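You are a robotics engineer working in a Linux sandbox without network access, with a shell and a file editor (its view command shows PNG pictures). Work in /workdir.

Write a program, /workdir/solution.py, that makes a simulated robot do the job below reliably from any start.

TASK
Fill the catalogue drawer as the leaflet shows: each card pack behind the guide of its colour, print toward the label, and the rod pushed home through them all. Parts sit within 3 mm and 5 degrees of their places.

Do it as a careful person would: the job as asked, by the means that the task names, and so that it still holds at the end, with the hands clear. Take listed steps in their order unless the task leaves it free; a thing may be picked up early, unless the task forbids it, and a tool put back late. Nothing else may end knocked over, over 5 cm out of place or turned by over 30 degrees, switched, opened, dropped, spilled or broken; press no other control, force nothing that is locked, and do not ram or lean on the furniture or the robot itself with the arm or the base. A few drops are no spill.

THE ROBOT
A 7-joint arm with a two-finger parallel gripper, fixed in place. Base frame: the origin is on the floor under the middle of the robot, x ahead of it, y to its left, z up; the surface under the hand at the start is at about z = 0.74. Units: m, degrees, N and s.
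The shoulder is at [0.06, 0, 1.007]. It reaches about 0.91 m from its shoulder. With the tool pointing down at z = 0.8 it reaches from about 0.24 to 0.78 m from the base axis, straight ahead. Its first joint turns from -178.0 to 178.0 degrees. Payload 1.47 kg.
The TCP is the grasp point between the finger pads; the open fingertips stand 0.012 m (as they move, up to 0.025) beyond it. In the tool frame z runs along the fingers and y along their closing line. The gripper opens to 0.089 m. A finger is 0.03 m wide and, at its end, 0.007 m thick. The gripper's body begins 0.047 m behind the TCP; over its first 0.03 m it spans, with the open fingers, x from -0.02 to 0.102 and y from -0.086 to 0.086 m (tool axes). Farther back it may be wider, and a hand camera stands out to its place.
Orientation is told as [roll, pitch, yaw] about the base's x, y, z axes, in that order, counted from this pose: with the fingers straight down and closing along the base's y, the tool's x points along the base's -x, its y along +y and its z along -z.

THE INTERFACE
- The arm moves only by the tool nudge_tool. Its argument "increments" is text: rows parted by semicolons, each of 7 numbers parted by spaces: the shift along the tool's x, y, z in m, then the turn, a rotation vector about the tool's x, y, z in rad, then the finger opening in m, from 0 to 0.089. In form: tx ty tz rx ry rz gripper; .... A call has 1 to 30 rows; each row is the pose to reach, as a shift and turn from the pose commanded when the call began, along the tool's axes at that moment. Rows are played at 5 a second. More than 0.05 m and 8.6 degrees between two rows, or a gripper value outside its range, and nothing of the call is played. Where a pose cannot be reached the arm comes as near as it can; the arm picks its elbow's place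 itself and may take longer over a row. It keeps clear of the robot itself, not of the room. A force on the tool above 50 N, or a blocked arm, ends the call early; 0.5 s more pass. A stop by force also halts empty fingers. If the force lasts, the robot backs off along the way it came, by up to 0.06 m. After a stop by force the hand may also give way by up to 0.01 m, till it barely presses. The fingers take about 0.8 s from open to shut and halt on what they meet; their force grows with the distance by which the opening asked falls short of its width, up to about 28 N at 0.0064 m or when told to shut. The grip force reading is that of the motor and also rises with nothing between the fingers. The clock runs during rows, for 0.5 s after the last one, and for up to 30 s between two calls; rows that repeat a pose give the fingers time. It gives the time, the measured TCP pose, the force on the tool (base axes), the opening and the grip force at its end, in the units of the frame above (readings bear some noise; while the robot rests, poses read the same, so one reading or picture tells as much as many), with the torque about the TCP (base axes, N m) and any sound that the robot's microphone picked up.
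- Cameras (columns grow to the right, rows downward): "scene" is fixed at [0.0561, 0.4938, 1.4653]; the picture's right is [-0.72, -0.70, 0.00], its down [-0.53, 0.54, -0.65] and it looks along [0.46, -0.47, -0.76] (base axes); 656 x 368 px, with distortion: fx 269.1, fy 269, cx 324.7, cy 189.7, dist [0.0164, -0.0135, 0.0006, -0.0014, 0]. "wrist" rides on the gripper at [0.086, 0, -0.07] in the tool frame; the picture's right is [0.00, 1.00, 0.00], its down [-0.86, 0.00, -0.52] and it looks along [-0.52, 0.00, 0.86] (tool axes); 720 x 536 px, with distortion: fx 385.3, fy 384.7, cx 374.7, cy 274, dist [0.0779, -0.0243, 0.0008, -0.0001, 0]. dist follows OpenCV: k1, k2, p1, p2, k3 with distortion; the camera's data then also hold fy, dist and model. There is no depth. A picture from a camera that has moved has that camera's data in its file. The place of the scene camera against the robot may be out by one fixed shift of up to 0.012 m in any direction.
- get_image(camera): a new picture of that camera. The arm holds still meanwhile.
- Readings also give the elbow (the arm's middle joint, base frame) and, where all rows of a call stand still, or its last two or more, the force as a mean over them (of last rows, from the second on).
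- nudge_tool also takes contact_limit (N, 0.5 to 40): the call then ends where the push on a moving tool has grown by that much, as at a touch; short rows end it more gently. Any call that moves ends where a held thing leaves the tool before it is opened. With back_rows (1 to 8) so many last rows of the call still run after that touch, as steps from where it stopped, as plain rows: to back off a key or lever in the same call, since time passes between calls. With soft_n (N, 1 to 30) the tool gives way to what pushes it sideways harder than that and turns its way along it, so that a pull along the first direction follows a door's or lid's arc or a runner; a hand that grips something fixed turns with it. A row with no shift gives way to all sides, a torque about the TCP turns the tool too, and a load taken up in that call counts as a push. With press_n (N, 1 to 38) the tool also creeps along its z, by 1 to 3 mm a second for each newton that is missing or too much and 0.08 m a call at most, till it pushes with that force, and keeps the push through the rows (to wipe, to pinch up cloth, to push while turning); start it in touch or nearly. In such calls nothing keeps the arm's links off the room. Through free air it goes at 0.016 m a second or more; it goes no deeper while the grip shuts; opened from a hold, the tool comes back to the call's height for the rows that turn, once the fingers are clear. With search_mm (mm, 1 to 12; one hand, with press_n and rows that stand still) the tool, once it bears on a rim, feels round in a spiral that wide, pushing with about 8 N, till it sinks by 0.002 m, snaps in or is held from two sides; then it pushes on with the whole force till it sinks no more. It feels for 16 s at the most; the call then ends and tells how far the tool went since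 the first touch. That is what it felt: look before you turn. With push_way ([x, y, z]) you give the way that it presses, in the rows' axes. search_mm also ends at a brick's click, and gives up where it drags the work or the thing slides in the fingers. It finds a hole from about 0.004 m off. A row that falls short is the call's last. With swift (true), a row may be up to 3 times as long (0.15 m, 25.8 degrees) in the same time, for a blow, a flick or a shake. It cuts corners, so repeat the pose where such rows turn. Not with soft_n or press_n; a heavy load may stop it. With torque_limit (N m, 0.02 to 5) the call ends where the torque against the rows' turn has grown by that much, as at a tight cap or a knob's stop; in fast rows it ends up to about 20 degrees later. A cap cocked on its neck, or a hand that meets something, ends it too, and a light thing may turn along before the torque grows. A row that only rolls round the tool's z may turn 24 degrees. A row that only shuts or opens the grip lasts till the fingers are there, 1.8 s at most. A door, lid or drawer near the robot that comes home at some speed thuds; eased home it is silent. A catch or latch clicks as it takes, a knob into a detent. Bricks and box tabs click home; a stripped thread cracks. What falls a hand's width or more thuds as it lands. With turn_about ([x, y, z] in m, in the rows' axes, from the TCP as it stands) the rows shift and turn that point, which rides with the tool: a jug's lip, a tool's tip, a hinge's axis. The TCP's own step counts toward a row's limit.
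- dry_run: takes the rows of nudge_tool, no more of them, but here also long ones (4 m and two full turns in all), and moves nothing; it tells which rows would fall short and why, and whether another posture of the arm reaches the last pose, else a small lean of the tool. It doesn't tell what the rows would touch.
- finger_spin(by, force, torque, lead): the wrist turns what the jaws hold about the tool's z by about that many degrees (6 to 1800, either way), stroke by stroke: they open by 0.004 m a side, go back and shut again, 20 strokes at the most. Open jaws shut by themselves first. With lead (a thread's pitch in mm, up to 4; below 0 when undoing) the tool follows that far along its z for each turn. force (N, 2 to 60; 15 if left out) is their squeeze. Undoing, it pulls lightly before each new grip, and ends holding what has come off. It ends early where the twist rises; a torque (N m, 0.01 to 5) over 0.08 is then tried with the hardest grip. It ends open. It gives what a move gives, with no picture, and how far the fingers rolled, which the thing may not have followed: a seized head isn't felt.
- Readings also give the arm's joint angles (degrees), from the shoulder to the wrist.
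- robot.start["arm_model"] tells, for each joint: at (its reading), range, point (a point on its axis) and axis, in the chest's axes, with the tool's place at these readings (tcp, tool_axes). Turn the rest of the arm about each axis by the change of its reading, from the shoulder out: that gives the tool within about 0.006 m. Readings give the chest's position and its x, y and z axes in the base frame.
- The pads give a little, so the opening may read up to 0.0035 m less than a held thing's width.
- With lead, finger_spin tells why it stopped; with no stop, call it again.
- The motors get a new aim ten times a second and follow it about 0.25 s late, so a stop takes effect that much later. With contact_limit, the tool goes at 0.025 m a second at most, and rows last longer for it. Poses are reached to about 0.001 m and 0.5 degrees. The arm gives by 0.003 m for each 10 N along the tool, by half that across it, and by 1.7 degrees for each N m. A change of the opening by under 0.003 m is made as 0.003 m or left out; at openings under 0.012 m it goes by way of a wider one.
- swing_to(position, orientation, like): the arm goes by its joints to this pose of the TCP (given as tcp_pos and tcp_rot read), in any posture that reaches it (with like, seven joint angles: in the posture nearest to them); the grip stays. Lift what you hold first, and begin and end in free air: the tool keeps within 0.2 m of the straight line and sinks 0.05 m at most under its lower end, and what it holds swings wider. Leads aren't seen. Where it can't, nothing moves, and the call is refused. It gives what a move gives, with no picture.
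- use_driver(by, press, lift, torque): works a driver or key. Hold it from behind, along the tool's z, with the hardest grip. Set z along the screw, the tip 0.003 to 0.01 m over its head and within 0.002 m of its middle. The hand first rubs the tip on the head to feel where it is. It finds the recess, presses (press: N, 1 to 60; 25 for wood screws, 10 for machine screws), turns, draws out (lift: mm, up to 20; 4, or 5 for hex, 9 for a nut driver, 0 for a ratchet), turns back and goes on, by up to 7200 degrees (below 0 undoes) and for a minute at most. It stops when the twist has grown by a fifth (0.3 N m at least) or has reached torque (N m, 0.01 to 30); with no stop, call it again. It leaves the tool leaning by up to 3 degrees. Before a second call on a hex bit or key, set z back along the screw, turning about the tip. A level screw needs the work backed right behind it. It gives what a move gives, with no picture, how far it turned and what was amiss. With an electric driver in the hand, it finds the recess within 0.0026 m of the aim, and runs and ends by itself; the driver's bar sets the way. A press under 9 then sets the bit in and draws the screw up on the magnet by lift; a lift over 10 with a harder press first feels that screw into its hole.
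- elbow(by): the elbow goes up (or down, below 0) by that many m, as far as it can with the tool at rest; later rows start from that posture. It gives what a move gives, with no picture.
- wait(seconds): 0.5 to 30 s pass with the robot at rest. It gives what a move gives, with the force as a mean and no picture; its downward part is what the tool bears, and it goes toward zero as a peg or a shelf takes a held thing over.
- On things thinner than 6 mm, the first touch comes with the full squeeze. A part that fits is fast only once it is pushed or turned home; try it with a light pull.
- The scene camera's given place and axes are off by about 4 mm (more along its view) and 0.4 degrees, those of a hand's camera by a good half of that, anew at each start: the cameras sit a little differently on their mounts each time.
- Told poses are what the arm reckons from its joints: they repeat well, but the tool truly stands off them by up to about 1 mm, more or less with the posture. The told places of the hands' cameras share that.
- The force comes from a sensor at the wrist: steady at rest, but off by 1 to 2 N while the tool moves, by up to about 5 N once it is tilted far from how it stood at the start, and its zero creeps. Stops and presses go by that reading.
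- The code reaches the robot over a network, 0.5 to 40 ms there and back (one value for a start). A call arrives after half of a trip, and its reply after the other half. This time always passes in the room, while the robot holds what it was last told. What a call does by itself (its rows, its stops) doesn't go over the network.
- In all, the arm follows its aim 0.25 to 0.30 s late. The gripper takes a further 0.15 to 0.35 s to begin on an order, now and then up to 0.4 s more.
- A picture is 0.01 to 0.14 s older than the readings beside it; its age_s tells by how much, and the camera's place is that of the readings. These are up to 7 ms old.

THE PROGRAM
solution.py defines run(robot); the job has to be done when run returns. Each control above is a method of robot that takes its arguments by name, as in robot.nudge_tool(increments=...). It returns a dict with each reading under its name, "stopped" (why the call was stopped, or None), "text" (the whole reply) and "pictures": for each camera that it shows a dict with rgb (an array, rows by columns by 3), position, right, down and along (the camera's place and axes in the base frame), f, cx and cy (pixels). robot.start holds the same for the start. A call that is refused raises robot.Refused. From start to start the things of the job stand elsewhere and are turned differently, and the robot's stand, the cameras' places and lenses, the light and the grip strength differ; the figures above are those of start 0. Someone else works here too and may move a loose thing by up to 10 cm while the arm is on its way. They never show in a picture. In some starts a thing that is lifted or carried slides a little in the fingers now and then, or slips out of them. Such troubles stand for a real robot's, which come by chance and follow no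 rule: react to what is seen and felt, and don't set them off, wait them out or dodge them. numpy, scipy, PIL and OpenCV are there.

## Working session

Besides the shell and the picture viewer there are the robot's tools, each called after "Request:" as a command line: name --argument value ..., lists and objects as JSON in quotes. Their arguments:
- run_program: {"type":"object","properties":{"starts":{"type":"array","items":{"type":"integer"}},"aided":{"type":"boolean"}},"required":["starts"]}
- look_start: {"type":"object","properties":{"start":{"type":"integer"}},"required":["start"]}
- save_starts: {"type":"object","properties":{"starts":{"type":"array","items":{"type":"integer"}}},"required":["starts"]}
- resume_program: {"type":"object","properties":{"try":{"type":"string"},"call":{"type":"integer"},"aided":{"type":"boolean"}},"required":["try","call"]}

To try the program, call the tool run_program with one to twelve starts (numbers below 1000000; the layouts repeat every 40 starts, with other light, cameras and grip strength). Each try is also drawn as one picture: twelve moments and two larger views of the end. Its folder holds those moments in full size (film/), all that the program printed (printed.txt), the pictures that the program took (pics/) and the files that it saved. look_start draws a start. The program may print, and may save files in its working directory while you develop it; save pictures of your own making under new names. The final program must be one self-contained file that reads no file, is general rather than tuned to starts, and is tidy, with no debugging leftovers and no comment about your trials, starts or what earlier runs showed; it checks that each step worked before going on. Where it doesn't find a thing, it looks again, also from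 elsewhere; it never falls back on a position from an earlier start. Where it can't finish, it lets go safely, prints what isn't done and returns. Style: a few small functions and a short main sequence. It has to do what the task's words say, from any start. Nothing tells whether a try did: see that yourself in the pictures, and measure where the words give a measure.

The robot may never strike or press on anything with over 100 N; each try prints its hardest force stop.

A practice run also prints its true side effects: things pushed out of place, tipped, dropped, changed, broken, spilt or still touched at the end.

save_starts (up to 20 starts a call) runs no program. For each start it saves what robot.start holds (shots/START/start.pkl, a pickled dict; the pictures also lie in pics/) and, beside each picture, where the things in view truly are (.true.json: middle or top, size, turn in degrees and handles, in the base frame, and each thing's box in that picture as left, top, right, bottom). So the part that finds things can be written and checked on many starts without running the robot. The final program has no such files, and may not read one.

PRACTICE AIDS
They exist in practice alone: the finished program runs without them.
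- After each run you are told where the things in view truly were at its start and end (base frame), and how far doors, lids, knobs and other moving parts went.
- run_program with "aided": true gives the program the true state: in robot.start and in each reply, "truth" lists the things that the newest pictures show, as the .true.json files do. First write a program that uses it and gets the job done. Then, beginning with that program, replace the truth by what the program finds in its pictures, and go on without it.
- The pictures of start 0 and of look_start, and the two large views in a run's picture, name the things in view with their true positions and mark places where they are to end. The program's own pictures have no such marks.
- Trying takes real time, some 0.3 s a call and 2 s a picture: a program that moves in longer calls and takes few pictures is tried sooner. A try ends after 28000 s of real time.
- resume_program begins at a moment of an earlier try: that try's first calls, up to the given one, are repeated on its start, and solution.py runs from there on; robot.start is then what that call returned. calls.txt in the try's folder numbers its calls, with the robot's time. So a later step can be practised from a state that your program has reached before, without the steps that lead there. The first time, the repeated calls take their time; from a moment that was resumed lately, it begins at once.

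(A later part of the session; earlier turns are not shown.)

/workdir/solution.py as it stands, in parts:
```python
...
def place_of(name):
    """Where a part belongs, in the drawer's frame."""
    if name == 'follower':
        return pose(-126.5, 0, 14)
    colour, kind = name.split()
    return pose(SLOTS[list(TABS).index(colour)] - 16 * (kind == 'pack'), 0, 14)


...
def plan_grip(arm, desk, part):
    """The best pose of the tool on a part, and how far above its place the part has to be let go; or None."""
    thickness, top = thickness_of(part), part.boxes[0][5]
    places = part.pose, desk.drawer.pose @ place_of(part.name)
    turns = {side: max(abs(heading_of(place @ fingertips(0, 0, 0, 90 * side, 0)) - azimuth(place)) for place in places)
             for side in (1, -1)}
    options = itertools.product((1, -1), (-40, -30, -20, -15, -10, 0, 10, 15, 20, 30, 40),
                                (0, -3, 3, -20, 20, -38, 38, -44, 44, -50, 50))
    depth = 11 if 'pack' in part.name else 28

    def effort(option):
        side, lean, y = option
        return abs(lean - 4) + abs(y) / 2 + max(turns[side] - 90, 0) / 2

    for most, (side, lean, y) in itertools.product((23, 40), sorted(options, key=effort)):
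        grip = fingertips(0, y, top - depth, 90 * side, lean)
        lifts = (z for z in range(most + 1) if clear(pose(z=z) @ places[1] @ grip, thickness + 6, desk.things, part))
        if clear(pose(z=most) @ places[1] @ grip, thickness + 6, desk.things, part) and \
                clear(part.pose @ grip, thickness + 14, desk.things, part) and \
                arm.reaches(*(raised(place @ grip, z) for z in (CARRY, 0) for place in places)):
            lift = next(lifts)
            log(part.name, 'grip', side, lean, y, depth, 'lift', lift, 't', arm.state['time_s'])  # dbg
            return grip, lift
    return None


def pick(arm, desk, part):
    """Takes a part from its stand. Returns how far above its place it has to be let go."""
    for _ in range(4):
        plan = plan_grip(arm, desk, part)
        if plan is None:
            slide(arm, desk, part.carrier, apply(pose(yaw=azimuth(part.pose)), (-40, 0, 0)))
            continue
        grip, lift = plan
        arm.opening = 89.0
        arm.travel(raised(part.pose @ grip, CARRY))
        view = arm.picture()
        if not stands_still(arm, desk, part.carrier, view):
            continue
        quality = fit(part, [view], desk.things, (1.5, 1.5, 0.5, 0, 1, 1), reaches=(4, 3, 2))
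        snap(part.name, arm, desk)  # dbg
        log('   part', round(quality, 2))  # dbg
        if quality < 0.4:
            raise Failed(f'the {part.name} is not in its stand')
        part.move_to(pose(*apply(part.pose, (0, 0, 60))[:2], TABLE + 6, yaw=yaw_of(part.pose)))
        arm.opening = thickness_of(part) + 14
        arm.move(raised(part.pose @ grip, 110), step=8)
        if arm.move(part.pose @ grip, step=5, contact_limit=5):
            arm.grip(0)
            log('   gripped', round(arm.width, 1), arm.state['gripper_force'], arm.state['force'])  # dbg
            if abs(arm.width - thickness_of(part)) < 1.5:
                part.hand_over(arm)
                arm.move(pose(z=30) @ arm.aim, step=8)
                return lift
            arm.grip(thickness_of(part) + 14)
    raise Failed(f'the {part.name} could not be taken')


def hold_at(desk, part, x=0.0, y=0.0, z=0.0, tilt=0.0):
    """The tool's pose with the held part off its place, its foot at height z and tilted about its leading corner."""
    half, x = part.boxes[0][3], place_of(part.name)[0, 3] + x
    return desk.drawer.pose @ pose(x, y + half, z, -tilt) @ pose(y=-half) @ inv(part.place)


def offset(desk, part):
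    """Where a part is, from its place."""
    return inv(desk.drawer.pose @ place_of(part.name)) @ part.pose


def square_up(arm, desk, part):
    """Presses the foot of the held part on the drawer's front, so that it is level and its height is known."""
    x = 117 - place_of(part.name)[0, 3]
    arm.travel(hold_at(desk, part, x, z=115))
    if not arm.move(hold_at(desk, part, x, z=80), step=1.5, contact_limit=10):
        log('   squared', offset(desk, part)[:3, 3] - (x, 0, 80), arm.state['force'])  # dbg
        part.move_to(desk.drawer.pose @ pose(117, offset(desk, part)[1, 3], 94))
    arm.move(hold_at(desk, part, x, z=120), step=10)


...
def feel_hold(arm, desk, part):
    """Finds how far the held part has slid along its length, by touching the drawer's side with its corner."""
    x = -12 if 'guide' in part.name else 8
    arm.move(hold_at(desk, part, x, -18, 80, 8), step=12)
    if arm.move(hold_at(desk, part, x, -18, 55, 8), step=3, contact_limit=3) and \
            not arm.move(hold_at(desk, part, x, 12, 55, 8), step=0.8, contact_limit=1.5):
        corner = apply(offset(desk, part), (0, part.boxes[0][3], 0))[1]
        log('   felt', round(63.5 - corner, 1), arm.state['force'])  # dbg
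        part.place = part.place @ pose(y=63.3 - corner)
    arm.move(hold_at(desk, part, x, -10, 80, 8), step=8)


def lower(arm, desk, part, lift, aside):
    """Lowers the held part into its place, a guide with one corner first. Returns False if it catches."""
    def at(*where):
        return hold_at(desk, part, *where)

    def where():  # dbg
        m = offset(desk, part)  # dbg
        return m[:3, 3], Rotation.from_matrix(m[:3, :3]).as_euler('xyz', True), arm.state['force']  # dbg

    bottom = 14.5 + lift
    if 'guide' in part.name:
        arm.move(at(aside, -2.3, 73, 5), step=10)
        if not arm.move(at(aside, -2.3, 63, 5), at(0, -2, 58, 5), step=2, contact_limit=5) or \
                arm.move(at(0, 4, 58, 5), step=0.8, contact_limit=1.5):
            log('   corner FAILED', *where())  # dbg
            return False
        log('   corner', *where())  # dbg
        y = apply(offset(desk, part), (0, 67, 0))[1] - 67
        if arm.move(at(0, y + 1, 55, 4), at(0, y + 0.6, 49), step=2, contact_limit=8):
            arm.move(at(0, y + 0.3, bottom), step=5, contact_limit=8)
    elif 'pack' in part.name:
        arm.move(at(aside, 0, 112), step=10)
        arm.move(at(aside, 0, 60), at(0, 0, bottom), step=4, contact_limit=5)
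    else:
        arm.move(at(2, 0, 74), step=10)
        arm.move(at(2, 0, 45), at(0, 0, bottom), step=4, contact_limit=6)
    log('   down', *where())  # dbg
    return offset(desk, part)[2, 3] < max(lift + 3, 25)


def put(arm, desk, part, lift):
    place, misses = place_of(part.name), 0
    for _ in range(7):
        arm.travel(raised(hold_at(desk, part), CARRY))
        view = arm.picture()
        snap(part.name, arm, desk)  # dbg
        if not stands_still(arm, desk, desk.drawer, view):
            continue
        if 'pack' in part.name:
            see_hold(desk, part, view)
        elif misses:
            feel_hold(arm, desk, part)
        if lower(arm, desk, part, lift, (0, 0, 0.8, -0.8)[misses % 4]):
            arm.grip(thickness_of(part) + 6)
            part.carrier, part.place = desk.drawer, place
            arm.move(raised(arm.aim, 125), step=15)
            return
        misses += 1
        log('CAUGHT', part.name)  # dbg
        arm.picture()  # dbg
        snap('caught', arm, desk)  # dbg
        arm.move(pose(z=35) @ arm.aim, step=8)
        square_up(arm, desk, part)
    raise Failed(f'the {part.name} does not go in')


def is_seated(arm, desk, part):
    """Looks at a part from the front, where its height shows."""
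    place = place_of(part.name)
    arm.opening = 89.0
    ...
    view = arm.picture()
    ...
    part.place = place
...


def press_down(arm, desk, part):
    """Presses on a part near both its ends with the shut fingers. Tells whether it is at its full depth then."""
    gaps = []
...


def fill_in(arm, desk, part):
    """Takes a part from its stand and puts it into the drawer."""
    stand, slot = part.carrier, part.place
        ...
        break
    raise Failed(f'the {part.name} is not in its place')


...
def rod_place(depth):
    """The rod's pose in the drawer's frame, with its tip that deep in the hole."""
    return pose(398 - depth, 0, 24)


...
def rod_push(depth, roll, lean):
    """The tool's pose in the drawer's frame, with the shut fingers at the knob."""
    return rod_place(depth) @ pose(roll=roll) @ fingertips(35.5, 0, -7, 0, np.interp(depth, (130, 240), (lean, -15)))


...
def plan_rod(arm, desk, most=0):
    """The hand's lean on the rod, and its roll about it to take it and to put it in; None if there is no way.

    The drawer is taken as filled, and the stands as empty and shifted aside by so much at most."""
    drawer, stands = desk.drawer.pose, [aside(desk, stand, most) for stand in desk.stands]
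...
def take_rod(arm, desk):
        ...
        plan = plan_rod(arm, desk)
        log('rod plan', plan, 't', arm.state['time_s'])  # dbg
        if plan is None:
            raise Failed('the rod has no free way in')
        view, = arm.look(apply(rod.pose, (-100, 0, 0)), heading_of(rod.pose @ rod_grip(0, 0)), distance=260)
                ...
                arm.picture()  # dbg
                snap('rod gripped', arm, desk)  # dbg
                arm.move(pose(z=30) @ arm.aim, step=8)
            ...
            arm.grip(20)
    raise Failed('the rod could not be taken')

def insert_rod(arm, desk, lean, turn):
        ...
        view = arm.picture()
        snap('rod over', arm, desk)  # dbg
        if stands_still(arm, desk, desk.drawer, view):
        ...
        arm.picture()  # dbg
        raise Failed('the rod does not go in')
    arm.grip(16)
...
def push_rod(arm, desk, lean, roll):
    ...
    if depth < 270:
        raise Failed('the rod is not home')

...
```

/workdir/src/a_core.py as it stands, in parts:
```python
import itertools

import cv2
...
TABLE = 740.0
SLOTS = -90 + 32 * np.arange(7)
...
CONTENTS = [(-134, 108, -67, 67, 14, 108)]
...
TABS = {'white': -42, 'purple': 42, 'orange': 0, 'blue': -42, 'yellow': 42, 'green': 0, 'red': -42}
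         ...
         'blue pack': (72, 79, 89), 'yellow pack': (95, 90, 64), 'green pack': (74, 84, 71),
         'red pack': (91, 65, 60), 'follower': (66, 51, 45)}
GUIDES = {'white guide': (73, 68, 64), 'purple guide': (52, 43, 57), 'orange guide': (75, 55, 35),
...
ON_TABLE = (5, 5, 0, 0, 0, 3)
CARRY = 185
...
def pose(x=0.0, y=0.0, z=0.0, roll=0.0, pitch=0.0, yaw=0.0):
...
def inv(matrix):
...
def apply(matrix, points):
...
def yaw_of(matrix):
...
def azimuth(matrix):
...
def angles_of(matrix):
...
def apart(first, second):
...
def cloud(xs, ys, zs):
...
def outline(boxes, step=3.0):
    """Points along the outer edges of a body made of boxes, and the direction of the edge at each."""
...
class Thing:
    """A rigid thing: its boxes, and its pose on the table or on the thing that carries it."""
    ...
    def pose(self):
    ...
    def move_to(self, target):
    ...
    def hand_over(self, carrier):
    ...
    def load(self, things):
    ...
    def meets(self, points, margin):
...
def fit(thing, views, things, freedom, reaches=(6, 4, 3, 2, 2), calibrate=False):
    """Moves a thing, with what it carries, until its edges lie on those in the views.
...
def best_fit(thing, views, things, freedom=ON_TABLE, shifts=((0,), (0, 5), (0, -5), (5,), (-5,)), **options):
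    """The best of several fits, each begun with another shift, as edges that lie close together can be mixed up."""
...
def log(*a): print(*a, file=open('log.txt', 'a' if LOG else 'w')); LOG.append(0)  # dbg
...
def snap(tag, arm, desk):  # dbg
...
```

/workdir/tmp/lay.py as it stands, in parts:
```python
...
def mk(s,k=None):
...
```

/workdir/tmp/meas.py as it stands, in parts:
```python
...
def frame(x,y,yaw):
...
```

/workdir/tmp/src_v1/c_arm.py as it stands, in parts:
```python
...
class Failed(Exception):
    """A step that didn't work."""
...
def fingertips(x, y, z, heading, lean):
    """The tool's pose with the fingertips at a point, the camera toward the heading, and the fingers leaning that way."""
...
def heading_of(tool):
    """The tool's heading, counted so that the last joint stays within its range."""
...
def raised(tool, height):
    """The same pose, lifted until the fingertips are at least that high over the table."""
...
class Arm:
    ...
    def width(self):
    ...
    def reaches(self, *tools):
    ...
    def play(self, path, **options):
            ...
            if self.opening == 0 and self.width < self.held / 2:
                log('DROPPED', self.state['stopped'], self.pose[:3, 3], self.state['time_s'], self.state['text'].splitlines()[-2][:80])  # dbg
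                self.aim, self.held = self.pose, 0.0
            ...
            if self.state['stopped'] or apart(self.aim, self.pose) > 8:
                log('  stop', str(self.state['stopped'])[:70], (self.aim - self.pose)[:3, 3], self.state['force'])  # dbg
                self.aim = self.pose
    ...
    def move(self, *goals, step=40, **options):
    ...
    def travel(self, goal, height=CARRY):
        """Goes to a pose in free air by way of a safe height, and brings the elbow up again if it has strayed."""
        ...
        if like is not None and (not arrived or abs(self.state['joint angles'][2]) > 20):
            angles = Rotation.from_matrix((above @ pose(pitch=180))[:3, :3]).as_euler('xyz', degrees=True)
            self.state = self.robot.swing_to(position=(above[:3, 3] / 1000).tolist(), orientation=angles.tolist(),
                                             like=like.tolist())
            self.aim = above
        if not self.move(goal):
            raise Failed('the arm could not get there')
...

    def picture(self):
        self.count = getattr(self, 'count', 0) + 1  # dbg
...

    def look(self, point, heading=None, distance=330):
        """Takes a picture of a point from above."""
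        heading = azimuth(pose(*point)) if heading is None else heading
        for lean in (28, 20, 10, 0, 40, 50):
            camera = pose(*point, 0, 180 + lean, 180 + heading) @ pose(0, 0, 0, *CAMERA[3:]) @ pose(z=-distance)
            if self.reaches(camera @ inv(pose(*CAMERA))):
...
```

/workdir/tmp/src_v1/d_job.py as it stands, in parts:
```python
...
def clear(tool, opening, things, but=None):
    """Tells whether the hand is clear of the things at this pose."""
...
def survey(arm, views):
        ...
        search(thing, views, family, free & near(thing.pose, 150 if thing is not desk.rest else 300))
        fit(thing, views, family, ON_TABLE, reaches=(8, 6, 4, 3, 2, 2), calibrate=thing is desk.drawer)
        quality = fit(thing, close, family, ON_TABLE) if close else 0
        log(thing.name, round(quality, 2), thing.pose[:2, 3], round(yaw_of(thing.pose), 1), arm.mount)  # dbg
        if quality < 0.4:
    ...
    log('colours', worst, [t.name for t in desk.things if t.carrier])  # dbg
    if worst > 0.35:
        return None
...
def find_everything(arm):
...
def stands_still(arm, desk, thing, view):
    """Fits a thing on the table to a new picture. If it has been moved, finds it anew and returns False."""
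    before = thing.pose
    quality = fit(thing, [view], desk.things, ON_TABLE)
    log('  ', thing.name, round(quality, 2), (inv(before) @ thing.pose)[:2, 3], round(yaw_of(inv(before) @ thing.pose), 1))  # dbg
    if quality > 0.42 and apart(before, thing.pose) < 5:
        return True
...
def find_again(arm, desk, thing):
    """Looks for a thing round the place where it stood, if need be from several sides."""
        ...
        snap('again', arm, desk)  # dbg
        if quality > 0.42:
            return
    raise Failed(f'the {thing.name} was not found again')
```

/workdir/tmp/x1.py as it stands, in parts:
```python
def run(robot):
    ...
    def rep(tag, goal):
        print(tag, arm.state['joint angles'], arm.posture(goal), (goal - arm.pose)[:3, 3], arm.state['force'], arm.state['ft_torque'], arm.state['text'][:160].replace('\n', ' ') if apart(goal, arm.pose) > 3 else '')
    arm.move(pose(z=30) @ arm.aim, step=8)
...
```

View /workdir/tmp/o1.png

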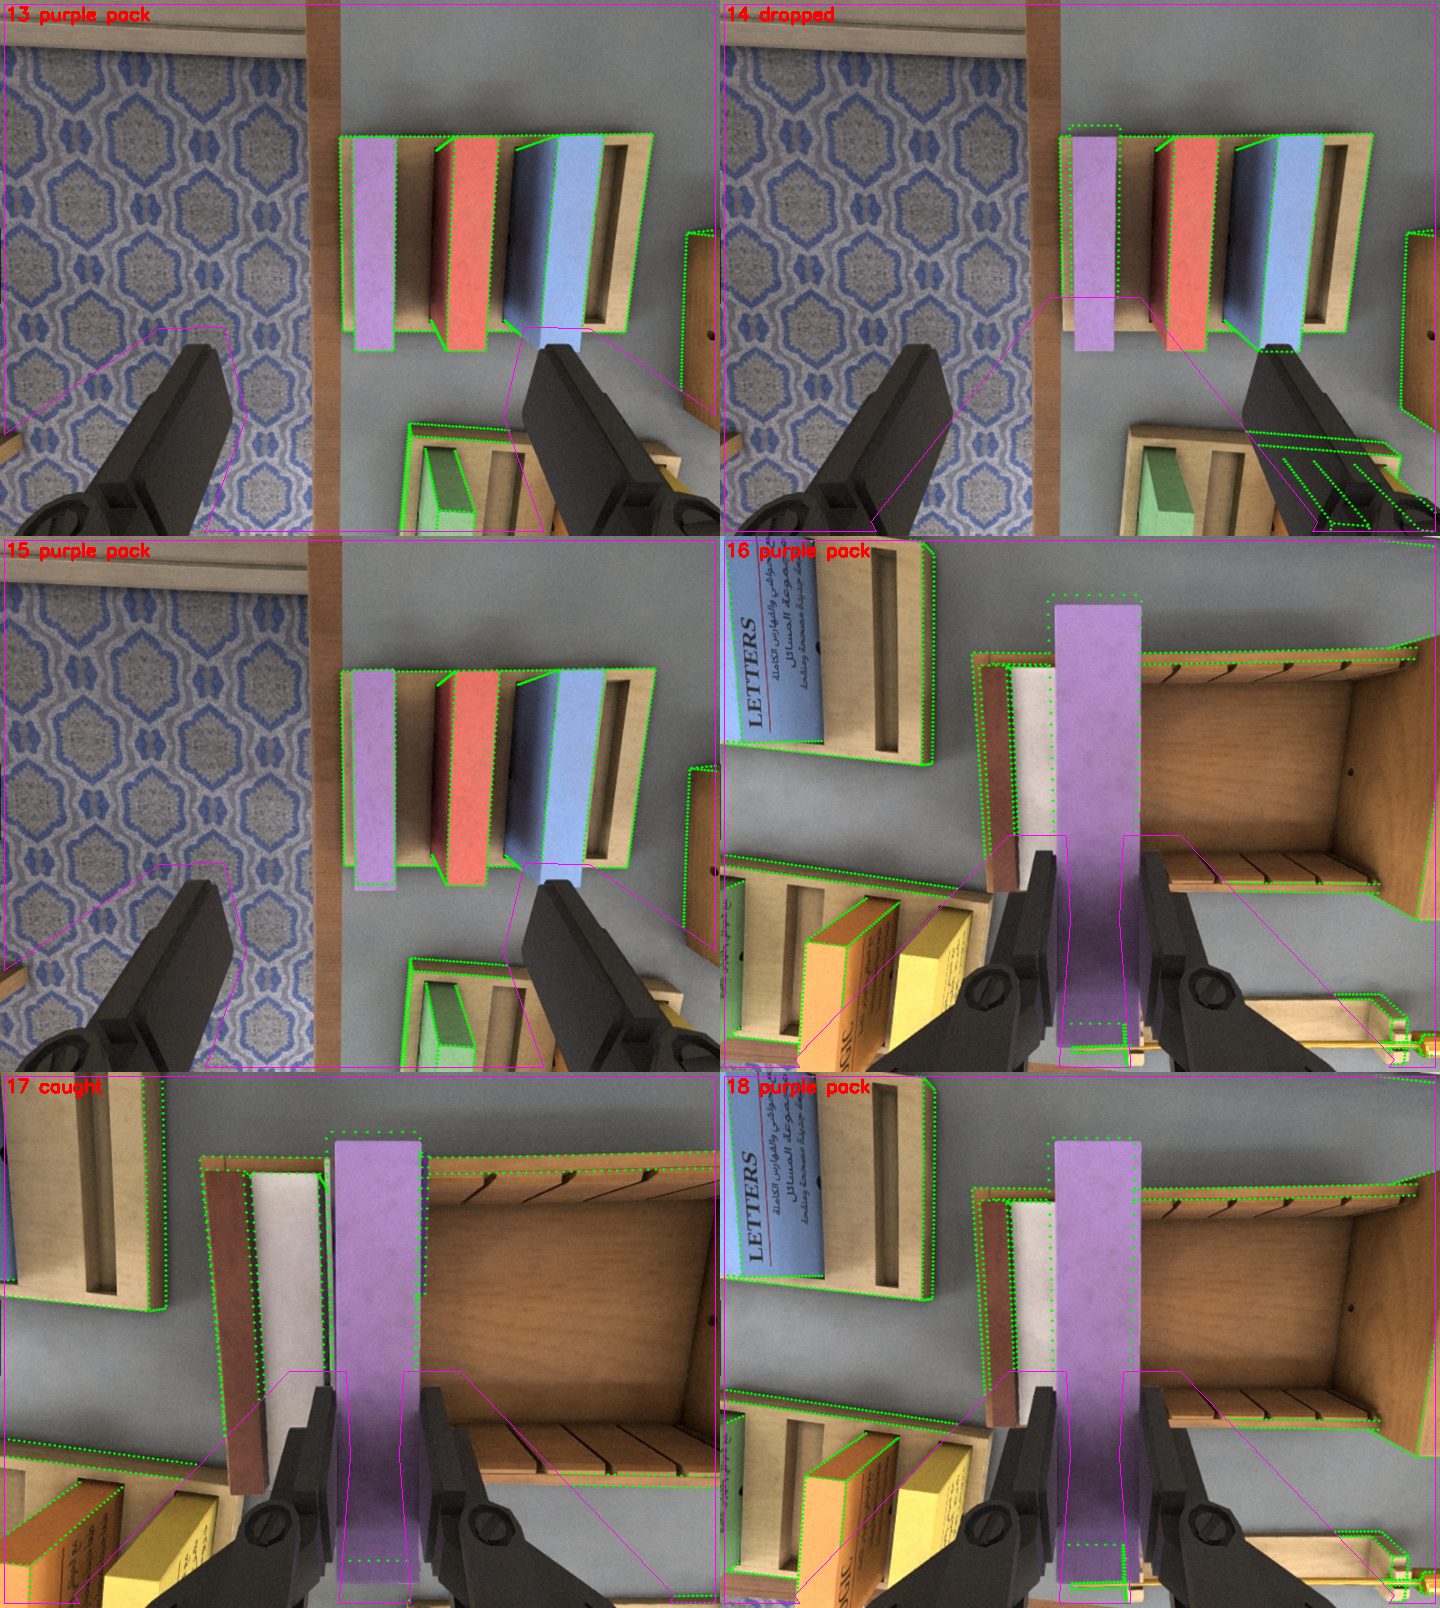

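```bash
cd /workdir; python - <<'EOF'
p='/workdir/src/c_arm.py'; s=open(p).read()
s=s.replace('''            angles = Rotation.from_matrix((above @ pose(pitch=180))[:3, :3]).as_euler('xyz', degrees=True)
            self.state = self.robot.swing_to(position=(above[:3, 3] / 1000).tolist(), orientation=angles.tolist(),
                                             like=like.tolist())
            self.aim = above
''','''            log('  swing', arrived, self.state['joint angles'], like)  # dbg
            with contextlib.suppress(self.robot.Refused):
                self.state = self.robot.swing_to(position=(above[:3, 3] / 1000).tolist(), like=like.tolist(),
                                                 orientation=angles_of(above @ pose(pitch=180)).tolist())
                self.aim = above
''')
s=s.replace('''    def picture(self):''','''    def take(self, thing, grip, width):
        """Shuts the fingers at a grip on a thing, which they centre. Tells whether they hold something of its width."""
        self.grip(0)
        log('   gripped', round(self.width, 1), self.state['gripper_force'], self.state['force'])  # dbg
        if abs(self.width - width) > 1.5 + width / 30:
            return False
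        error = inv(self.pose) @ thing.pose @ grip
        thing.carrier, thing.place = self, pose(error[0, 3], 0, error[2, 3], pitch=angles_of(error)[1]) @ inv(grip)
        return True

    def picture(self):''')
s=s.replace('''    def look(self, point, heading=None, distance=330):
        """Takes a picture of a point from above."""
        heading = azimuth(pose(*point)) if heading is None else heading
        for lean in (28, 20, 10, 0, 40, 50):
''','''    def look(self, point, heading=None, distance=330, slant=0):
        """Takes a picture of a point from above, or at a slant from the side of the heading."""
        heading = azimuth(pose(*point)) if heading is None else heading
        for lean in sorted((28, 20, 10, 0, 40, 50), key=lambda lean: abs(24 - slant - lean)):
''')
s=s.replace("log('DROPPED', self.state['stopped'], self.pose[:3, 3], self.state['time_s'], self.state['text'].splitlines()[-2][:80])","log('DROPPED', str(self.state['stopped'])[:18], self.pose[:3, 3], self.state['time_s'], self.state['text'].splitlines()[-2][:14])")
s=s.replace("log('  stop', str(self.state['stopped'])[:70],","log('  stop', str(self.state['stopped'])[11:34],")
open(p,'w').write(s)

p='/workdir/src/a_core.py'; s=open(p).read()
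s=s.replace("import itertools\n","import contextlib\nimport itertools\n")
open(p,'w').write(s)

p='/workdir/src/d_job.py'; s=open(p).read()
s=s.replace('''        fit(thing, views, family, ON_TABLE, reaches=(8, 6, 4, 3, 2, 2), calibrate=thing is desk.drawer)
        quality = fit(thing, close, family, ON_TABLE) if close else 0
''','''        fit(thing, views, family, ON_TABLE, reaches=(8, 6, 4, 3, 2, 2), calibrate=thing is desk.drawer)
        quality = best_fit(thing, close, family) if close else 0
''')
s=s.replace("if worst > 0.35:","if worst > 0.25:")
s=s.replace('''    quality = fit(thing, [view], desk.things, ON_TABLE)
    log('  ', thing.name''','''    quality = best_fit(thing, [view], desk.things)
    log('  ', thing.name''')
s=s.replace("if quality > 0.42 and apart(before, thing.pose) < 5:","if quality > 0.48 and apart(before, thing.pose) < 4:")
s=s.replace('''        if quality > 0.42:
            return
''','''        if quality > 0.6 - 0.05 * len(views):
            return
''')
open(p,'w').write(s)
EOF
cat > src/e_parts.py <<'EOF'
from d_job import *


# ---------------------------------------------------------------- guides and packs

def place_of(name):
    """Where a part belongs, in the drawer's frame."""
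    if name == 'follower':
        return pose(-126.5, 0, 14)
    colour, kind = name.split()
    return pose(SLOTS[list(TABS).index(colour)] - (15.2 if colour == 'white' else 16) * (kind == 'pack'), 0, 14)


def thickness_of(part):
    return 2 * part.boxes[0][1]


def plan_grip(arm, desk, part):
    """The best pose of the tool on a part, and how far above its place the part has to be let go; or None."""
    thickness, top = thickness_of(part), part.boxes[0][5]
    places = part.pose, desk.drawer.pose @ place_of(part.name)
    turns = {side: max(abs(heading_of(place @ fingertips(0, 0, 0, 90 * side, 0)) - azimuth(place)) for place in places)
             for side in (1, -1)}
    options = itertools.product((1, -1), (-40, -30, -20, -15, -10, 0, 10, 15, 20, 30, 40),
                                (0, -3, 3, -20, 20, -38, 38, -44, 44, -50, 50))
    depth = 11 if 'pack' in part.name else 28

    def effort(option):
        side, lean, y = option
        return abs(lean - 4) + abs(y) / 2 + max(turns[side] - 90, 0) / 2

    for most, (side, lean, y) in itertools.product((23, 40), sorted(options, key=effort)):
        grip = fingertips(0, y, top - depth, 90 * side, lean)
        lifts = (z for z in range(most + 1) if clear(pose(z=z) @ places[1] @ grip, thickness + 6, desk.things, part))
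        if (part.pose @ grip)[2, 2] < -0.6 and \
                arm.reaches(*(raised(place @ grip, z) for z in (CARRY, 0) for place in places)) and \
                clear(pose(z=most) @ places[1] @ grip, thickness + 6, desk.things, part) and \
                clear(part.pose @ grip, thickness + 14, desk.things, part):
            return grip, next(lifts)
    return None


def pick(arm, desk, part):
    """Takes a part from its stand. Returns how far above its place it has to be let go."""
    for _ in range(4):
        plan = plan_grip(arm, desk, part)
        if plan is None:
            raise Failed(f'the {part.name} is out of reach')
        grip, lift = plan
        log(part.name, 'grip', apply(grip, (0, 0, 25)), angles_of(grip), 'lift', lift, 't', arm.state['time_s'])  # dbg
        arm.opening = 89.0
        arm.travel(raised(part.pose @ grip, CARRY))
        view = arm.picture()
        if not stands_still(arm, desk, part.carrier, view):
            continue
        quality = fit(part, [view], desk.things, (1.5, 1 * ('guide' not in part.name), 0, 0, 1, 1), reaches=(4, 3, 2))
        snap(part.name, arm, desk)  # dbg
        log('   part', round(quality, 2))  # dbg
        if quality < 0.4:
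            raise Failed(f'the {part.name} is not in its stand')
        part.move_to(pose(*apply(part.pose, (0, 0, 60))[:2], TABLE + 6, yaw=yaw_of(part.pose)))
        arm.opening = thickness_of(part) + 14
        arm.move(raised(part.pose @ grip, 110), step=8)
        if arm.move(part.pose @ grip, step=5, contact_limit=5):
            if arm.take(part, grip, thickness_of(part)):
                arm.move(pose(z=30) @ arm.aim, step=8)
                return lift
            arm.grip(thickness_of(part) + 14)
    raise Failed(f'the {part.name} could not be taken')


def hold_at(desk, part, x=0.0, y=0.0, z=0.0, tilt=0.0):
    """The tool's pose with the held part off its place, its foot at height z and tilted about its leading corner."""
    half, x = part.boxes[0][3], place_of(part.name)[0, 3] + x
    return desk.drawer.pose @ pose(x, y + half, z, -tilt) @ pose(y=-half) @ inv(part.place)


def offset(desk, part):
    """Where a part is, from its place."""
    return inv(desk.drawer.pose @ place_of(part.name)) @ part.pose


def see_hold(desk, part, view):
    """Fits the held part to a picture. A pack's top shows how it has slid in the fingers; a thin part's doesn't."""
    held = part.place
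    if 'pack' in part.name:
        shifts = [(0, y + 1.2 * roll, 0, roll) for roll in (0, -5, 5, -10, 10) for y in (0, -6, 6)]
        quality = best_fit(part, [view], desk.things, (1, 4, 3, 3, 0, 0.5), shifts, reaches=(12, 8, 4, 3))
    else:
        quality = fit(part, [view], desk.things, (1.5, 0, 0, 0, 0, 0.4), reaches=(8, 5, 3, 2))
    log('   hand', round(quality, 2), (inv(held) @ part.place)[:3, 3], angles_of(inv(held) @ part.place))  # dbg
    if quality < (0.7 if 'pack' in part.name else 0.45):
        part.place = held


def square_up(arm, desk, part):
    """Presses the foot of the held part on the drawer's front, so that it is level and its height is known."""
    x = 117 - place_of(part.name)[0, 3]
    arm.travel(hold_at(desk, part, x, z=115))
    if not arm.move(hold_at(desk, part, x, z=80), step=1.5, contact_limit=12):
        log('   squared', offset(desk, part)[:3, 3] - (x, 0, 80), arm.state['force'])  # dbg
        part.place = part.place @ pose(z=80 - offset(desk, part)[2, 3])
    arm.move(hold_at(desk, part, x, z=120), step=10)


def feel_hold(arm, desk, part):
    """Finds how far the held part has slid along its length, by touching the drawer's side with its corner."""
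    x = -12 if 'guide' in part.name else 8
    arm.move(hold_at(desk, part, x, -18, 80, 8), step=12)
    if arm.move(hold_at(desk, part, x, -18, 55, 8), step=3, contact_limit=3) and \
            not arm.move(hold_at(desk, part, x, 12, 55, 8), step=0.8, contact_limit=1.5):
        corner = apply(offset(desk, part), (0, part.boxes[0][3], 0))[1]
        log('   felt', round(63.5 - corner, 1), arm.state['force'])  # dbg
        part.place = part.place @ pose(y=63.3 - corner)
    arm.move(hold_at(desk, part, x, -10, 80, 8), step=8)


def lower(arm, desk, part, lift, aside):
    """Lowers the held part into its place, a guide with one corner first. Returns False if it catches."""
    def at(*where):
        return hold_at(desk, part, *where)

    def where():  # dbg
        return offset(desk, part)[:3, 3], angles_of(offset(desk, part)), arm.state['force']  # dbg

    bottom = 14.5 + lift
    if 'guide' in part.name:
        arm.move(at(aside, -1.8, 73, 5), step=10)
        touched = arm.move(at(aside, -1.8, 63, 5), at(0, -1.8, 58, 5), step=2, contact_limit=5) and \
            not arm.move(at(0, 4, 58, 5), step=0.8, contact_limit=1.5)
        y = apply(offset(desk, part), (0, 67, 0))[1] - 67
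        log('   corner', touched, *where())  # dbg
        if touched and y > -2.5 and arm.move(at(0, y + 1, 55, 4), at(0, y + 0.6, 49), step=2, contact_limit=8):
            arm.move(at(0, y + 0.3, bottom), step=5, contact_limit=8)
    elif 'pack' in part.name:
        arm.move(at(aside, 0, 112), step=10)
        arm.move(at(aside, 0, 60), at(0, 0, bottom), step=4, contact_limit=5)
    else:
        arm.move(at(2, 0, 74), step=10)
        arm.move(at(2, 0, 45), at(0, 0, bottom), step=4, contact_limit=6)
    log('   down', *where())  # dbg
    return offset(desk, part)[2, 3] < max(lift + 3, 25)


def put(arm, desk, part, lift):
    misses = 0
    for _ in range(7):
        arm.travel(raised(hold_at(desk, part), CARRY))
        view = arm.picture()
        snap(part.name, arm, desk)  # dbg
        if not stands_still(arm, desk, desk.drawer, view):
            continue
        see_hold(desk, part, view)
        if misses and 'pack' not in part.name:
            feel_hold(arm, desk, part)
        if lower(arm, desk, part, lift, (0, 0, 0.8, -0.8)[misses % 4]):
            arm.grip(thickness_of(part) + 6)
            part.carrier, part.place = desk.drawer, place_of(part.name)
            arm.move(raised(arm.aim, 125), step=15)
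            return
        misses += 1
        log('CAUGHT', part.name)  # dbg
        arm.picture()  # dbg
        snap('caught', arm, desk)  # dbg
        arm.move(pose(z=35) @ arm.aim, step=8)
        if 'pack' not in part.name:
            square_up(arm, desk, part)
    raise Failed(f'the {part.name} does not go in')


def is_seated(arm, desk, part):
    """Looks at a part from the front, where its height shows."""
    place = place_of(part.name)
    arm.opening = 89.0
    arm.travel(pose(*45 * desk.drawer.pose[:3, 0]) @ raised(arm.aim, CARRY))
    view = arm.picture()
    stands_still(arm, desk, desk.drawer, view)
    quality = fit(part, [view], desk.things, (3, 2, 3, 1, 1, 1))
    snap(part.name, arm, desk)  # dbg
    shift = offset(desk, part)
    log('   placed', round(quality, 2), shift[:3, 3], angles_of(shift))  # dbg
    seated = quality > 0.5 and apart(place, part.place) < 2.8
    part.place = place @ pose(*shift[:2, 3] * seated * ('guide' not in part.name))
    return seated


def press_down(arm, desk, part):
    """Presses on a part near both its ends with the shut fingers. Tells whether it is at its full depth then."""
    gaps = []
    for y in (-45, 45, -45):
        top = max(box[5] for box in part.boxes if box[2] < y < box[3])
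        tools = [part.pose @ fingertips(0, y, top + 15 * np.sin(np.radians(lean)), heading, lean)
                 for lean in (0, 15, 30) for heading in (90, -90)]
        tool = next((tool for tool in tools if arm.reaches(tool, raised(tool, 150))), None)
        if tool is None:
            return False
        arm.opening = 0
        arm.travel(raised(tool, 150), 150)
        arm.move(pose(z=-3) @ tool, step=3, contact_limit=6)
        gaps.append((arm.pose - tool)[2, 3])
    log('PRESSED', part.name, np.round(gaps, 1))  # dbg
    arm.move(raised(arm.aim, 150), step=15)
    return np.abs(gaps[1:]).max() < 2.5


def fill_in(arm, desk, part):
    """Takes a part from its stand and puts it into the drawer."""
    stand, slot = part.carrier, part.place
    for _ in range(4):
        try:
            put(arm, desk, part, pick(arm, desk, part))
        except Dropped:
            snap('dropped', arm, desk)  # dbg
            arm.grip(thickness_of(part) + 14)
            point = (*part.pose[:2, 3], TABLE + 40)  # dbg
            for turn in (-120, 0, 120): arm.look(point, azimuth(pose(*point)) + turn, slant=30)  # dbg
            snap('looked', arm, desk)  # dbg
            part.carrier, part.place = stand, slot
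            continue
        if is_seated(arm, desk, part) or press_down(arm, desk, part):
            return
        break
    raise Failed(f'the {part.name} is not in its place')
EOF
cat > src/f_rod.py <<'EOF'
from e_parts import *


# ---------------------------------------------------------------- the rod

ROLLS = (0, 15, -15, 30, -30)


def rod_place(depth):
    """The rod's pose in the drawer's frame, with its tip that deep in the hole."""
    return pose(398 - depth, 0, 24)


def rod_grip(roll, lean):
    return pose(roll=roll) @ fingertips(-70, 0, -10, 0, lean)


def rod_push(depth, roll, lean):
    """The tool's pose in the drawer's frame, with the shut fingers at the knob."""
    return rod_place(depth) @ pose(roll=roll) @ fingertips(35.5, 0, -7, 0, np.interp(depth, (130, 240), (lean, -15)))


def plan_rod(arm, desk, yielding=()):
    """The hand's lean on the rod, and its roll about it to take it and to put it in; None if there is no way.

    The drawer is taken as filled, the stands as empty, and the yielding ones as shifted out of the way."""
    drawer = desk.drawer.pose
    stands = [Thing('stand', stand.boxes + np.array([32, -32, 32, -32, 0, 0]) * (stand in yielding), stand.pose)
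              for stand in desk.stands]
    way = apply(drawer, cloud(range(130, 441, 10), (-12, 0, 12), 16))
    if any(thing.meets(way, 9) for thing in (desk.rest, desk.leaflet, *stands)):
        return None
    things = [Thing('drawer', desk.drawer.solid + CONTENTS, drawer), desk.rest, desk.leaflet, *stands]

    def works(*tools):
        return all(clear(tool, 20, things) for tool in tools) and arm.reaches(raised(tools[0], 130), *tools)

    for lean, roll in itertools.product((0, 20), ROLLS):
        if works(*(drawer @ rod_place(depth) @ rod_grip(roll, lean) for depth in (-25, 70, 150 - lean)),
                 drawer @ rod_push(135 - lean, roll, lean), drawer @ rod_push(272, roll, lean)):
            for first_roll in ROLLS:
                if works(desk.rod.pose @ rod_grip(first_roll, lean)):
                    return lean, first_roll, roll
    return None


def take_rod(arm, desk):
    """Looks at the drawer's front and takes the rod from its rest. Returns the hand's lean and rolls."""
    rod = desk.rod
    for _ in range(4):
        heading = heading_of(desk.drawer.pose @ rod_grip(0, 0))
        stands_still(arm, desk, desk.drawer, *arm.look(apply(desk.drawer.pose, (90, 0, 60)), heading, 260, slant=20))
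        snap('front', arm, desk)  # dbg
        view, = arm.look(apply(rod.pose, (-100, 0, 0)), heading_of(rod.pose @ rod_grip(0, 0)), distance=260)
        if not stands_still(arm, desk, desk.rest, view):
            continue
        quality = fit(rod, [view], desk.things, (5, 1, 0, 0, 0, 0.5))
        plan = plan_rod(arm, desk)
        log('rod plan', plan, round(quality, 2), rod.place[:3, 3], 't', arm.state['time_s'])  # dbg
        snap('rod', arm, desk)  # dbg
        if plan is None:
            raise Failed('the rod has no free way in')
        grip = rod_grip(plan[1], plan[0])
        arm.opening = 20.0
        arm.travel(raised(rod.pose @ grip, 130), 130)
        arm.move(raised(rod.pose @ grip, 55), step=10)
        if arm.move(rod.pose @ grip, step=5, contact_limit=5):
            if arm.take(rod, grip, 4.8):
                arm.picture()  # dbg
                snap('rod gripped', arm, desk)  # dbg
                arm.move(pose(z=30) @ arm.aim, step=8)
                return plan
            arm.grip(20)
    raise Failed('the rod could not be taken')


def insert_rod(arm, desk, lean, turn):
    """Puts the held rod so far in that it carries itself, and lets it go. Returns that depth; 0 if the rod catches."""
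    rod = desk.rod

    def at(depth, z=0.0):
        return desk.drawer.pose @ pose(z=z) @ rod_place(depth) @ pose(roll=turn) @ inv(rod.place)

    arm.travel(at(-25, 110), 130)
    arm.picture()  # dbg
    snap('rod over', arm, desk)  # dbg
    if arm.move(at(-25, 30), step=12) and arm.move(at(-25), at(-8), step=4, contact_limit=4):
        if arm.move(at(20), step=2, contact_limit=4):
            arm.move(at(150 - lean), step=4, contact_limit=6)
    tip = apply(inv(desk.drawer.pose) @ rod.pose, (-272, 0, 0))
    log('   rod in', tip, arm.state['force'], arm.state['ft_torque'])  # dbg
    if 126 - tip[0] < 100:
        arm.move(at(-25), at(-25, 30), step=6)
        return 0
    arm.grip(16)
    rod.hand_over(desk.drawer)
    arm.move(raised(arm.aim, 70), step=10)
    return 126 - tip[0]


def put_back(arm, desk, lean, roll):
    """Lays the held rod on its rest again."""
    desk.rod.carrier, desk.rod.place = desk.rest, pose(z=32)
    tool = desk.rod.pose @ rod_grip(roll, lean)
    arm.travel(pose(z=30) @ tool, 130)
    arm.move(tool, step=3, contact_limit=4)
    arm.grip(20)


def push_rod(arm, desk, depth, lean, roll):
    """Pushes on the knob until the rod is home."""
    def at(depth):
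        return desk.drawer.pose @ rod_push(depth, roll, lean)

    arm.opening = 0
    arm.move(raised(at(depth - 15), 70), step=20)
    arm.move(at(depth - 15), step=8)
    arm.move(at(150), at(240), at(266), step=4, contact_limit=8)
    arm.move(at(275), step=1, contact_limit=4)
    depth = 433.5 - apply(inv(desk.drawer.pose) @ arm.pose, (0, 0, 25))[0]
    log('   pushed', round(depth, 1), arm.state['force'])  # dbg
    arm.aim = arm.pose
    arm.move(at(depth - 20), step=8)
    arm.move(raised(arm.aim, 130), step=20)
    if depth < 270:
        raise Failed('the rod is not home')


def thread_rod(arm, desk):
    for _ in range(4):
        lean, first_roll, roll = take_rod(arm, desk)
        depth = insert_rod(arm, desk, lean, roll - first_roll)
        if depth:
            return push_rod(arm, desk, depth, lean, roll)
        put_back(arm, desk, lean, first_roll)
    raise Failed('the rod does not go in')
EOF
cat > src/g_room.py <<'EOF'
from f_rod import *


# ---------------------------------------------------------------- making room

def handles(desk, thing):
    """Where the fingers can hold the empty drawer or a filled stand: each what they hold, their opening and pose."""
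    if thing is desk.drawer:
        return [(thing, 30, fingertips(22, y, 34, heading, lean))
                for lean in (0, 15, -15) for y in (68.5, -68.5) for heading in (0, 180)]
    return [(part, thickness_of(part) + 14, part.place @ fingertips(0, 0, 40, heading, lean))
            for lean in (0, 15) for part in thing.load(desk.things) for heading in (90, -90)]


def drag(arm, desk, thing, goal):
    """Brings the drawer or a stand to a place nearby, and looks where it has come to stand."""
    if not stands_still(arm, desk, thing, *arm.look(apply(thing.pose, (0, 0, 60)))):
        return

    def effort(handle):
        tool = thing.pose @ handle[2]
        return np.hypot(*tool[:2, 3]) + abs(heading_of(tool) - azimuth(tool)) + 3000 * tool[2, 2]

    for held, opening, grip in sorted(handles(desk, thing), key=effort):
        if clear(thing.pose @ grip, opening, desk.things, held) and \
                arm.reaches(*(raised(place @ grip, z) for z in (0, 130) for place in (thing.pose, goal))):
            break
    else:
        raise Failed(f'the {thing.name} cannot be shifted')
    log('drag', thing.name, held.name, (inv(thing.pose) @ goal)[:2, 3], round(yaw_of(inv(thing.pose) @ goal)), angles_of(grip))  # dbg
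    lift = pose(z=12 * (held is thing))
    arm.opening = opening
    arm.travel(raised(thing.pose @ grip, 120))
    if arm.move(thing.pose @ grip, step=5, contact_limit=5):
        arm.grip(0)
        with contextlib.suppress(Dropped):
            if arm.held and arm.move(lift @ arm.aim, lift @ goal @ grip, goal @ grip, step=4):
                thing.move_to(goal)
        log('   dragged', arm.state['force'], arm.state['ft_torque'])  # dbg
        arm.grip(opening)
    arm.move(raised(arm.aim, 120), step=15)
    find_again(arm, desk, thing)


def nearest_place(desk, thing, home, suits):
    """The free place for a thing, nearest to its home, that suits with a little to spare; None if there is none."""
    start, rim = thing.pose, outline(thing.boxes, 12)[0]
    others = [other for other in (desk.drawer, desk.rest, desk.rod, desk.leaflet, *desk.stands) if other is not thing]
    moves = sorted((move for move in itertools.product(range(-40, 41, 10), range(-40, 41, 10), range(-26, 27, 2))
                    if np.hypot(*move[:2]) < 43), key=lambda move: np.hypot(*move[:2]) + 2 * abs(move[2]))

    def fits(place):
        thing.move_to(place)
        good = not any(other.meets(apply(place, rim), 6) for other in others) and suits()
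        thing.move_to(start)
        return good

    return next((home @ pose(x, y, yaw=turn) for x, y, turn in moves
                 if all(fits(home @ pose(x, y + error, yaw=turn)) for error in (3, -3))), None)


def arrange(arm, desk, thing, *wishes):
    """Shifts a thing a little, if need be, so that the first of the wishes holds that can be met."""
    home = thing.pose
    for _ in range(5):
        for suits in wishes:
            if suits():
                return
            goal = nearest_place(desk, thing, home, suits)
            if goal is not None:
                drag(arm, desk, thing, goal)
                break
    raise Failed(f'there is no good place for the {thing.name}')


def make_room(arm, desk):
    """Sees to it that all parts and their places are within reach, and that the rod has a free way."""
    def within_reach(thing, ends, leans):
        return all(any(arm.reaches(thing.pose @ fingertips(end, -y * side, CARRY, 90 * side, lean))
                       for side in (1, -1) for lean, y in leans) for end in ends)

    def drawer_suits(yielding):
        return lambda: plan_rod(arm, desk, yielding) and within_reach(desk.drawer, (-126, 102), [(10, 0)])

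    def stand_suits(stand, yielding):
        ends = [part.place[0, 3] for part in stand.load(desk.things)]
        return lambda: plan_rod(arm, desk, yielding) and within_reach(stand, (min(ends), max(ends)), [(10, 0), (30, 35)])

    arrange(arm, desk, desk.drawer, drawer_suits(()), drawer_suits(desk.stands))
    for number, stand in enumerate(desk.stands):
        arrange(arm, desk, stand, stand_suits(stand, desk.stands[number + 1:]))
EOF
cat > src/m_main.py <<'EOF'
from g_room import *


def run(robot):
    arm = Arm(robot)
    desk = find_everything(arm)
    snap('survey', arm, desk)  # dbg
    try:
        make_room(arm, desk)
        for name in ['follower'] + [f'{colour} {kind}' for colour in TABS for kind in ('guide', 'pack')]:
            fill_in(arm, desk, desk.part(name))
        thread_rod(arm, desk)
        print('Done.')
    except Failed as failure:
        print('Not done:', failure)
        snap('failed', arm, desk)  # dbg
        arm.picture(); robot.get_image(camera='scene')  # dbg
EOF
cat tmp/lay.py
```

```text
import sys; sys.path.insert(0,'/workdir/tmp')
from dbg import *
import a_core,b_find,c_arm,d_job,e_parts,f_rod,g_room
from g_room import *
RL=pickle.load(open('/workdir/tmp/RL.pkl','rb'))
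class R: pass
def mk(s,k=None):
    r=R(); r.start=pickle.load(open(f'/workdir/shots/{s}/start.pkl','rb')); arm=Arm(r); desk=Desk(); desk.things.append(desk.leaflet)
    T=truth(s); N=dict(zip(NAMES,T)); desk.drawer.move_to(tpose(N['drawer']))
    groups=[['guide '+c for c in TABS],['pack '+c for c in ('yellow','orange','white','green')],['follower']+['pack '+c for c in ('blue','red','purple')]]
    for st,g in zip(desk.stands,groups):
        st.move_to(pose(*np.mean([N[n]['centre'][:2] for n in g],0)*1e3,TABLE,yaw=N[g[0]]['yaw']))
        for p,n in zip(st.load(desk.things),g):
            p.name=' '.join(n.split()[::-1]); p.move_to(tpose(N[n],TABLE+6))
            if 'guide' in n: m=TABS[n.split()[1]]; p.boxes=GUIDE+[(-1,1,m-22.5,m+22.5,75,94)]
            if n=='follower': p.boxes=FOLLOWER
    if s in RL and k is None: rest,L=RL[s]
    else:
        rng=np.random.default_rng(s+100*(k or 0))
        for _ in range(200):
            a,b=rng.choice([x for x in RL if x!=37],2); off=lambda q: pose(*(desk.drawer.pose-tpose(truth(q)[0]))[:3,3])
            rest,L=off(a)@RL[a][0],off(b)@RL[b][1]; desk.rest.move_to(rest); desk.leaflet.move_to(L)
            pts=np.vstack([apply(rest,cloud(range(-272,21,10),(-20,20),(10,))),apply(L,cloud(range(-210,211,10),(0,30,60),(10,)))])
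            if not any(t.meets(pts,15) for t in [desk.drawer]+desk.stands): break
    desk.rest.move_to(rest); desk.leaflet.move_to(L)
    return arm,desk
if __name__=='__main__':
    import time
    out=[]
    for m in (e_parts,g_room): m.log=lambda *a: out.append(a)
    for s in map(int,sys.argv[1:]) if sys.argv[1:] else range(40):
        arm,desk=mk(s); t=time.time(); out.clear()
        try:
            g=plan_drawer(arm,desk,desk.drawer.pose); mv=None
            if g is not None: mv=out[-1][1:],drawer_grip(arm,desk,(desk.drawer.pose,g)) is not None; desk.drawer.move_to(g)
            pr=plan_rod(arm,desk,40)
        except Failed: mv=pr='FAIL'
        t=time.time()-t; bad=[]; out.clear()
        for n in ['follower']+[f'{c} {k}' for c in TABS for k in ('guide','pack')]:
            p=desk.part(n)
            for k in range(3):
                if plan_grip(arm,desk,p) is not None: break
                bad.append(n); p.carrier.move_to(pose(*apply(pose(yaw=azimuth(p.pose)),(-40,0,0)))@p.carrier.pose)
            p.carrier,p.place=desk.drawer,place_of(n)
        print(s,mv,pr,round(t,1),bad,'leans',sorted({o[3] for o in out}),'maxlift',max([o[7] for o in out if 'pack' in o[0]]+[0]),flush=True)
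```

```bash
cd /workdir; python - <<'EOF'
p='/workdir/src/g_room.py'; s=open(p).read()
s=s.replace('''                drag(arm, desk, thing, goal)
                break
    raise''','''                drag(arm, desk, thing, goal)
                break
        else:
            break
    raise''')
open(p,'w').write(s)
p='/workdir/tmp/lay.py'; s=open(p).read()
a=s.index("if __name__")
s=s[:a]+'''if __name__=='__main__':
    import time
    out=[]
    def fake(arm,desk,thing,goal):
        ok=[(held.name) for held,opening,grip in handles(desk,thing) if clear(thing.pose @ grip, opening, desk.things, held) and arm.reaches(*(raised(place @ grip, z) for z in (0, 130) for place in (thing.pose, goal)))]
        e=inv(thing.pose)@goal; out.append((thing.name[:6],*np.round(e[:2,3]).astype(int).tolist(),round(yaw_of(e)),len(ok))); thing.move_to(goal)
    g_room.drag=fake
    for s in map(int,sys.argv[1:]) if sys.argv[1:] else range(40):
        arm,desk=mk(s); t=time.time(); out.clear()
        try: make_room(arm,desk); pr=plan_rod(arm,desk)
        except Failed as f: pr=str(f)
        t=time.time()-t; bad=[]; lifts=[0]; leans=set()
        for n in ['follower']+[f'{c} {k}' for c in TABS for k in ('guide','pack')]:
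            p=desk.part(n); g=plan_grip(arm,desk,p)
            if g is None: bad.append(n)
            else:
                leans.add(round(np.degrees(np.arccos(-g[0][2,2]))))
                if 'pack' in n: lifts.append(g[1])
            p.carrier,p.place=desk.drawer,place_of(n)
        print(s,*out,pr,round(t,1),bad or '','lean',max(leans),'lift',max(lifts),flush=True)
'''
open(p,'w').write(s)
EOF
cd tmp; (python lay.py $(seq 0 19) > l1.txt 2>&1 &  python lay.py $(seq 20 39) > l2.txt 2>&1; wait); cat l1.txt l2.txt
```

```text
0 (0, 0, 0) 0.1  lean 0 lift 18
1 ('drawer', 0, 0, 2, 10) (0, 0, 15) 0.3  lean 10 lift 21
2 ('drawer', 0, -10, -18, 10) (0, 0, 0) 0.4  lean 20 lift 37
3 ('drawer', 0, 0, 4, 10) (0, 0, 30) 0.4  lean 15 lift 21
4 ('drawer', 0, 0, 12, 10) (0, 0, 0) 0.2  lean 0 lift 18
5 (0, 0, 15) 0.1  lean 10 lift 21
6 ('drawer', 0, 0, 20, 10) (0, 0, 0) 0.4  lean 0 lift 18
7 ('drawer', 0, 0, 14, 5) (0, 0, 15) 0.3  lean 20 lift 29
8 ('drawer', 0, 0, 12, 10) (0, 0, 0) 0.2  lean 0 lift 18
9 ('drawer', 0, 0, 14, 10) (0, 0, 0) 0.2  lean 0 lift 18
10 (0, 0, 0) 0.1  lean 20 lift 22
11 ('drawer', 0, 0, 12, 10) ('guide ', -20, 0, -12, 15) (0, 0, 30) 15.0  lean 40 lift 18
12 ('drawer', 0, 0, 4, 10) (0, 0, 0) 0.1  lean 0 lift 18
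13 (0, 0, 15) 0.1  lean 0 lift 18
14 ('drawer', -10, 10, -6, 7) (20, 0, 15) 6.6  lean 20 lift 22
15 ('drawer', 0, 0, 24, 10) (0, 0, 0) 0.4  lean 30 lift 24
16 ('drawer', 0, 0, -14, 9) ('guide ', 0, 0, -6, 20) (20, 0, 15) 11.8  lean 30 lift 22
17 (0, 0, 15) 0.1  lean 10 lift 21
18 ('drawer', -10, 0, -26, 10) (20, 15, -15) 0.9 ['green guide'] lean 15 lift 21
19 ('drawer', 0, 0, 4, 10) (0, 0, 30) 0.3  lean 10 lift 21
20 ('drawer', 0, 0, 6, 10) (0, 0, 15) 0.2  lean 0 lift 18
21 ('drawer', 0, 0, 4, 10) (0, 0, 15) 0.3  lean 15 lift 21
22 ('drawer', 0, 0, 8, 10) (0, 0, 0) 0.2  lean 10 lift 21
23 ('drawer', 0, 0, 20, 10) (0, 0, 0) 0.3  lean 0 lift 18
24 ('drawer', 0, 0, 8, 10) (0, 0, 0) 0.2  lean 10 lift 21
25 ('drawer', 0, 0, 6, 10) (0, 0, 0) 0.2  lean 0 lift 18
26 ('drawer', -20, 10, 4, 7) ('guide ', 20, -30, -2, 7) (20, 0, 15) 21.4  lean 10 lift 21
27 (0, 0, 0) 0.1  lean 0 lift 18
28 (0, 0, 15) 0.1  lean 0 lift 18
29 ('pack s', -10, 30, 0, 15) (0, 0, 0) 1.1  lean 0 lift 18
30 (0, 0, 15) 0.1  lean 10 lift 21
31 ('drawer', 0, 0, 6, 10) (0, 0, 0) 0.2  lean 0 lift 18
32 ('drawer', 0, 0, 20, 10) (0, 0, 30) 0.5  lean 15 lift 22
33 (0, 0, 15) 0.1  lean 20 lift 23
34 (0, 0, 0) 0.1  lean 0 lift 18
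35 ('drawer', 0, 0, -22, 10) (0, 0, 0) 0.4  lean 0 lift 18
36 ('drawer', 0, 0, 4, 10) (0, 0, 0) 0.2  lean 10 lift 21
37 (0, 0, 15) 0.1  lean 20 lift 23
38 (0, 0, 15) 0.1  lean 20 lift 37
39 ('drawer', 0, -10, -26, 10) (0, 0, 0) 0.6  lean 10 lift 21
```

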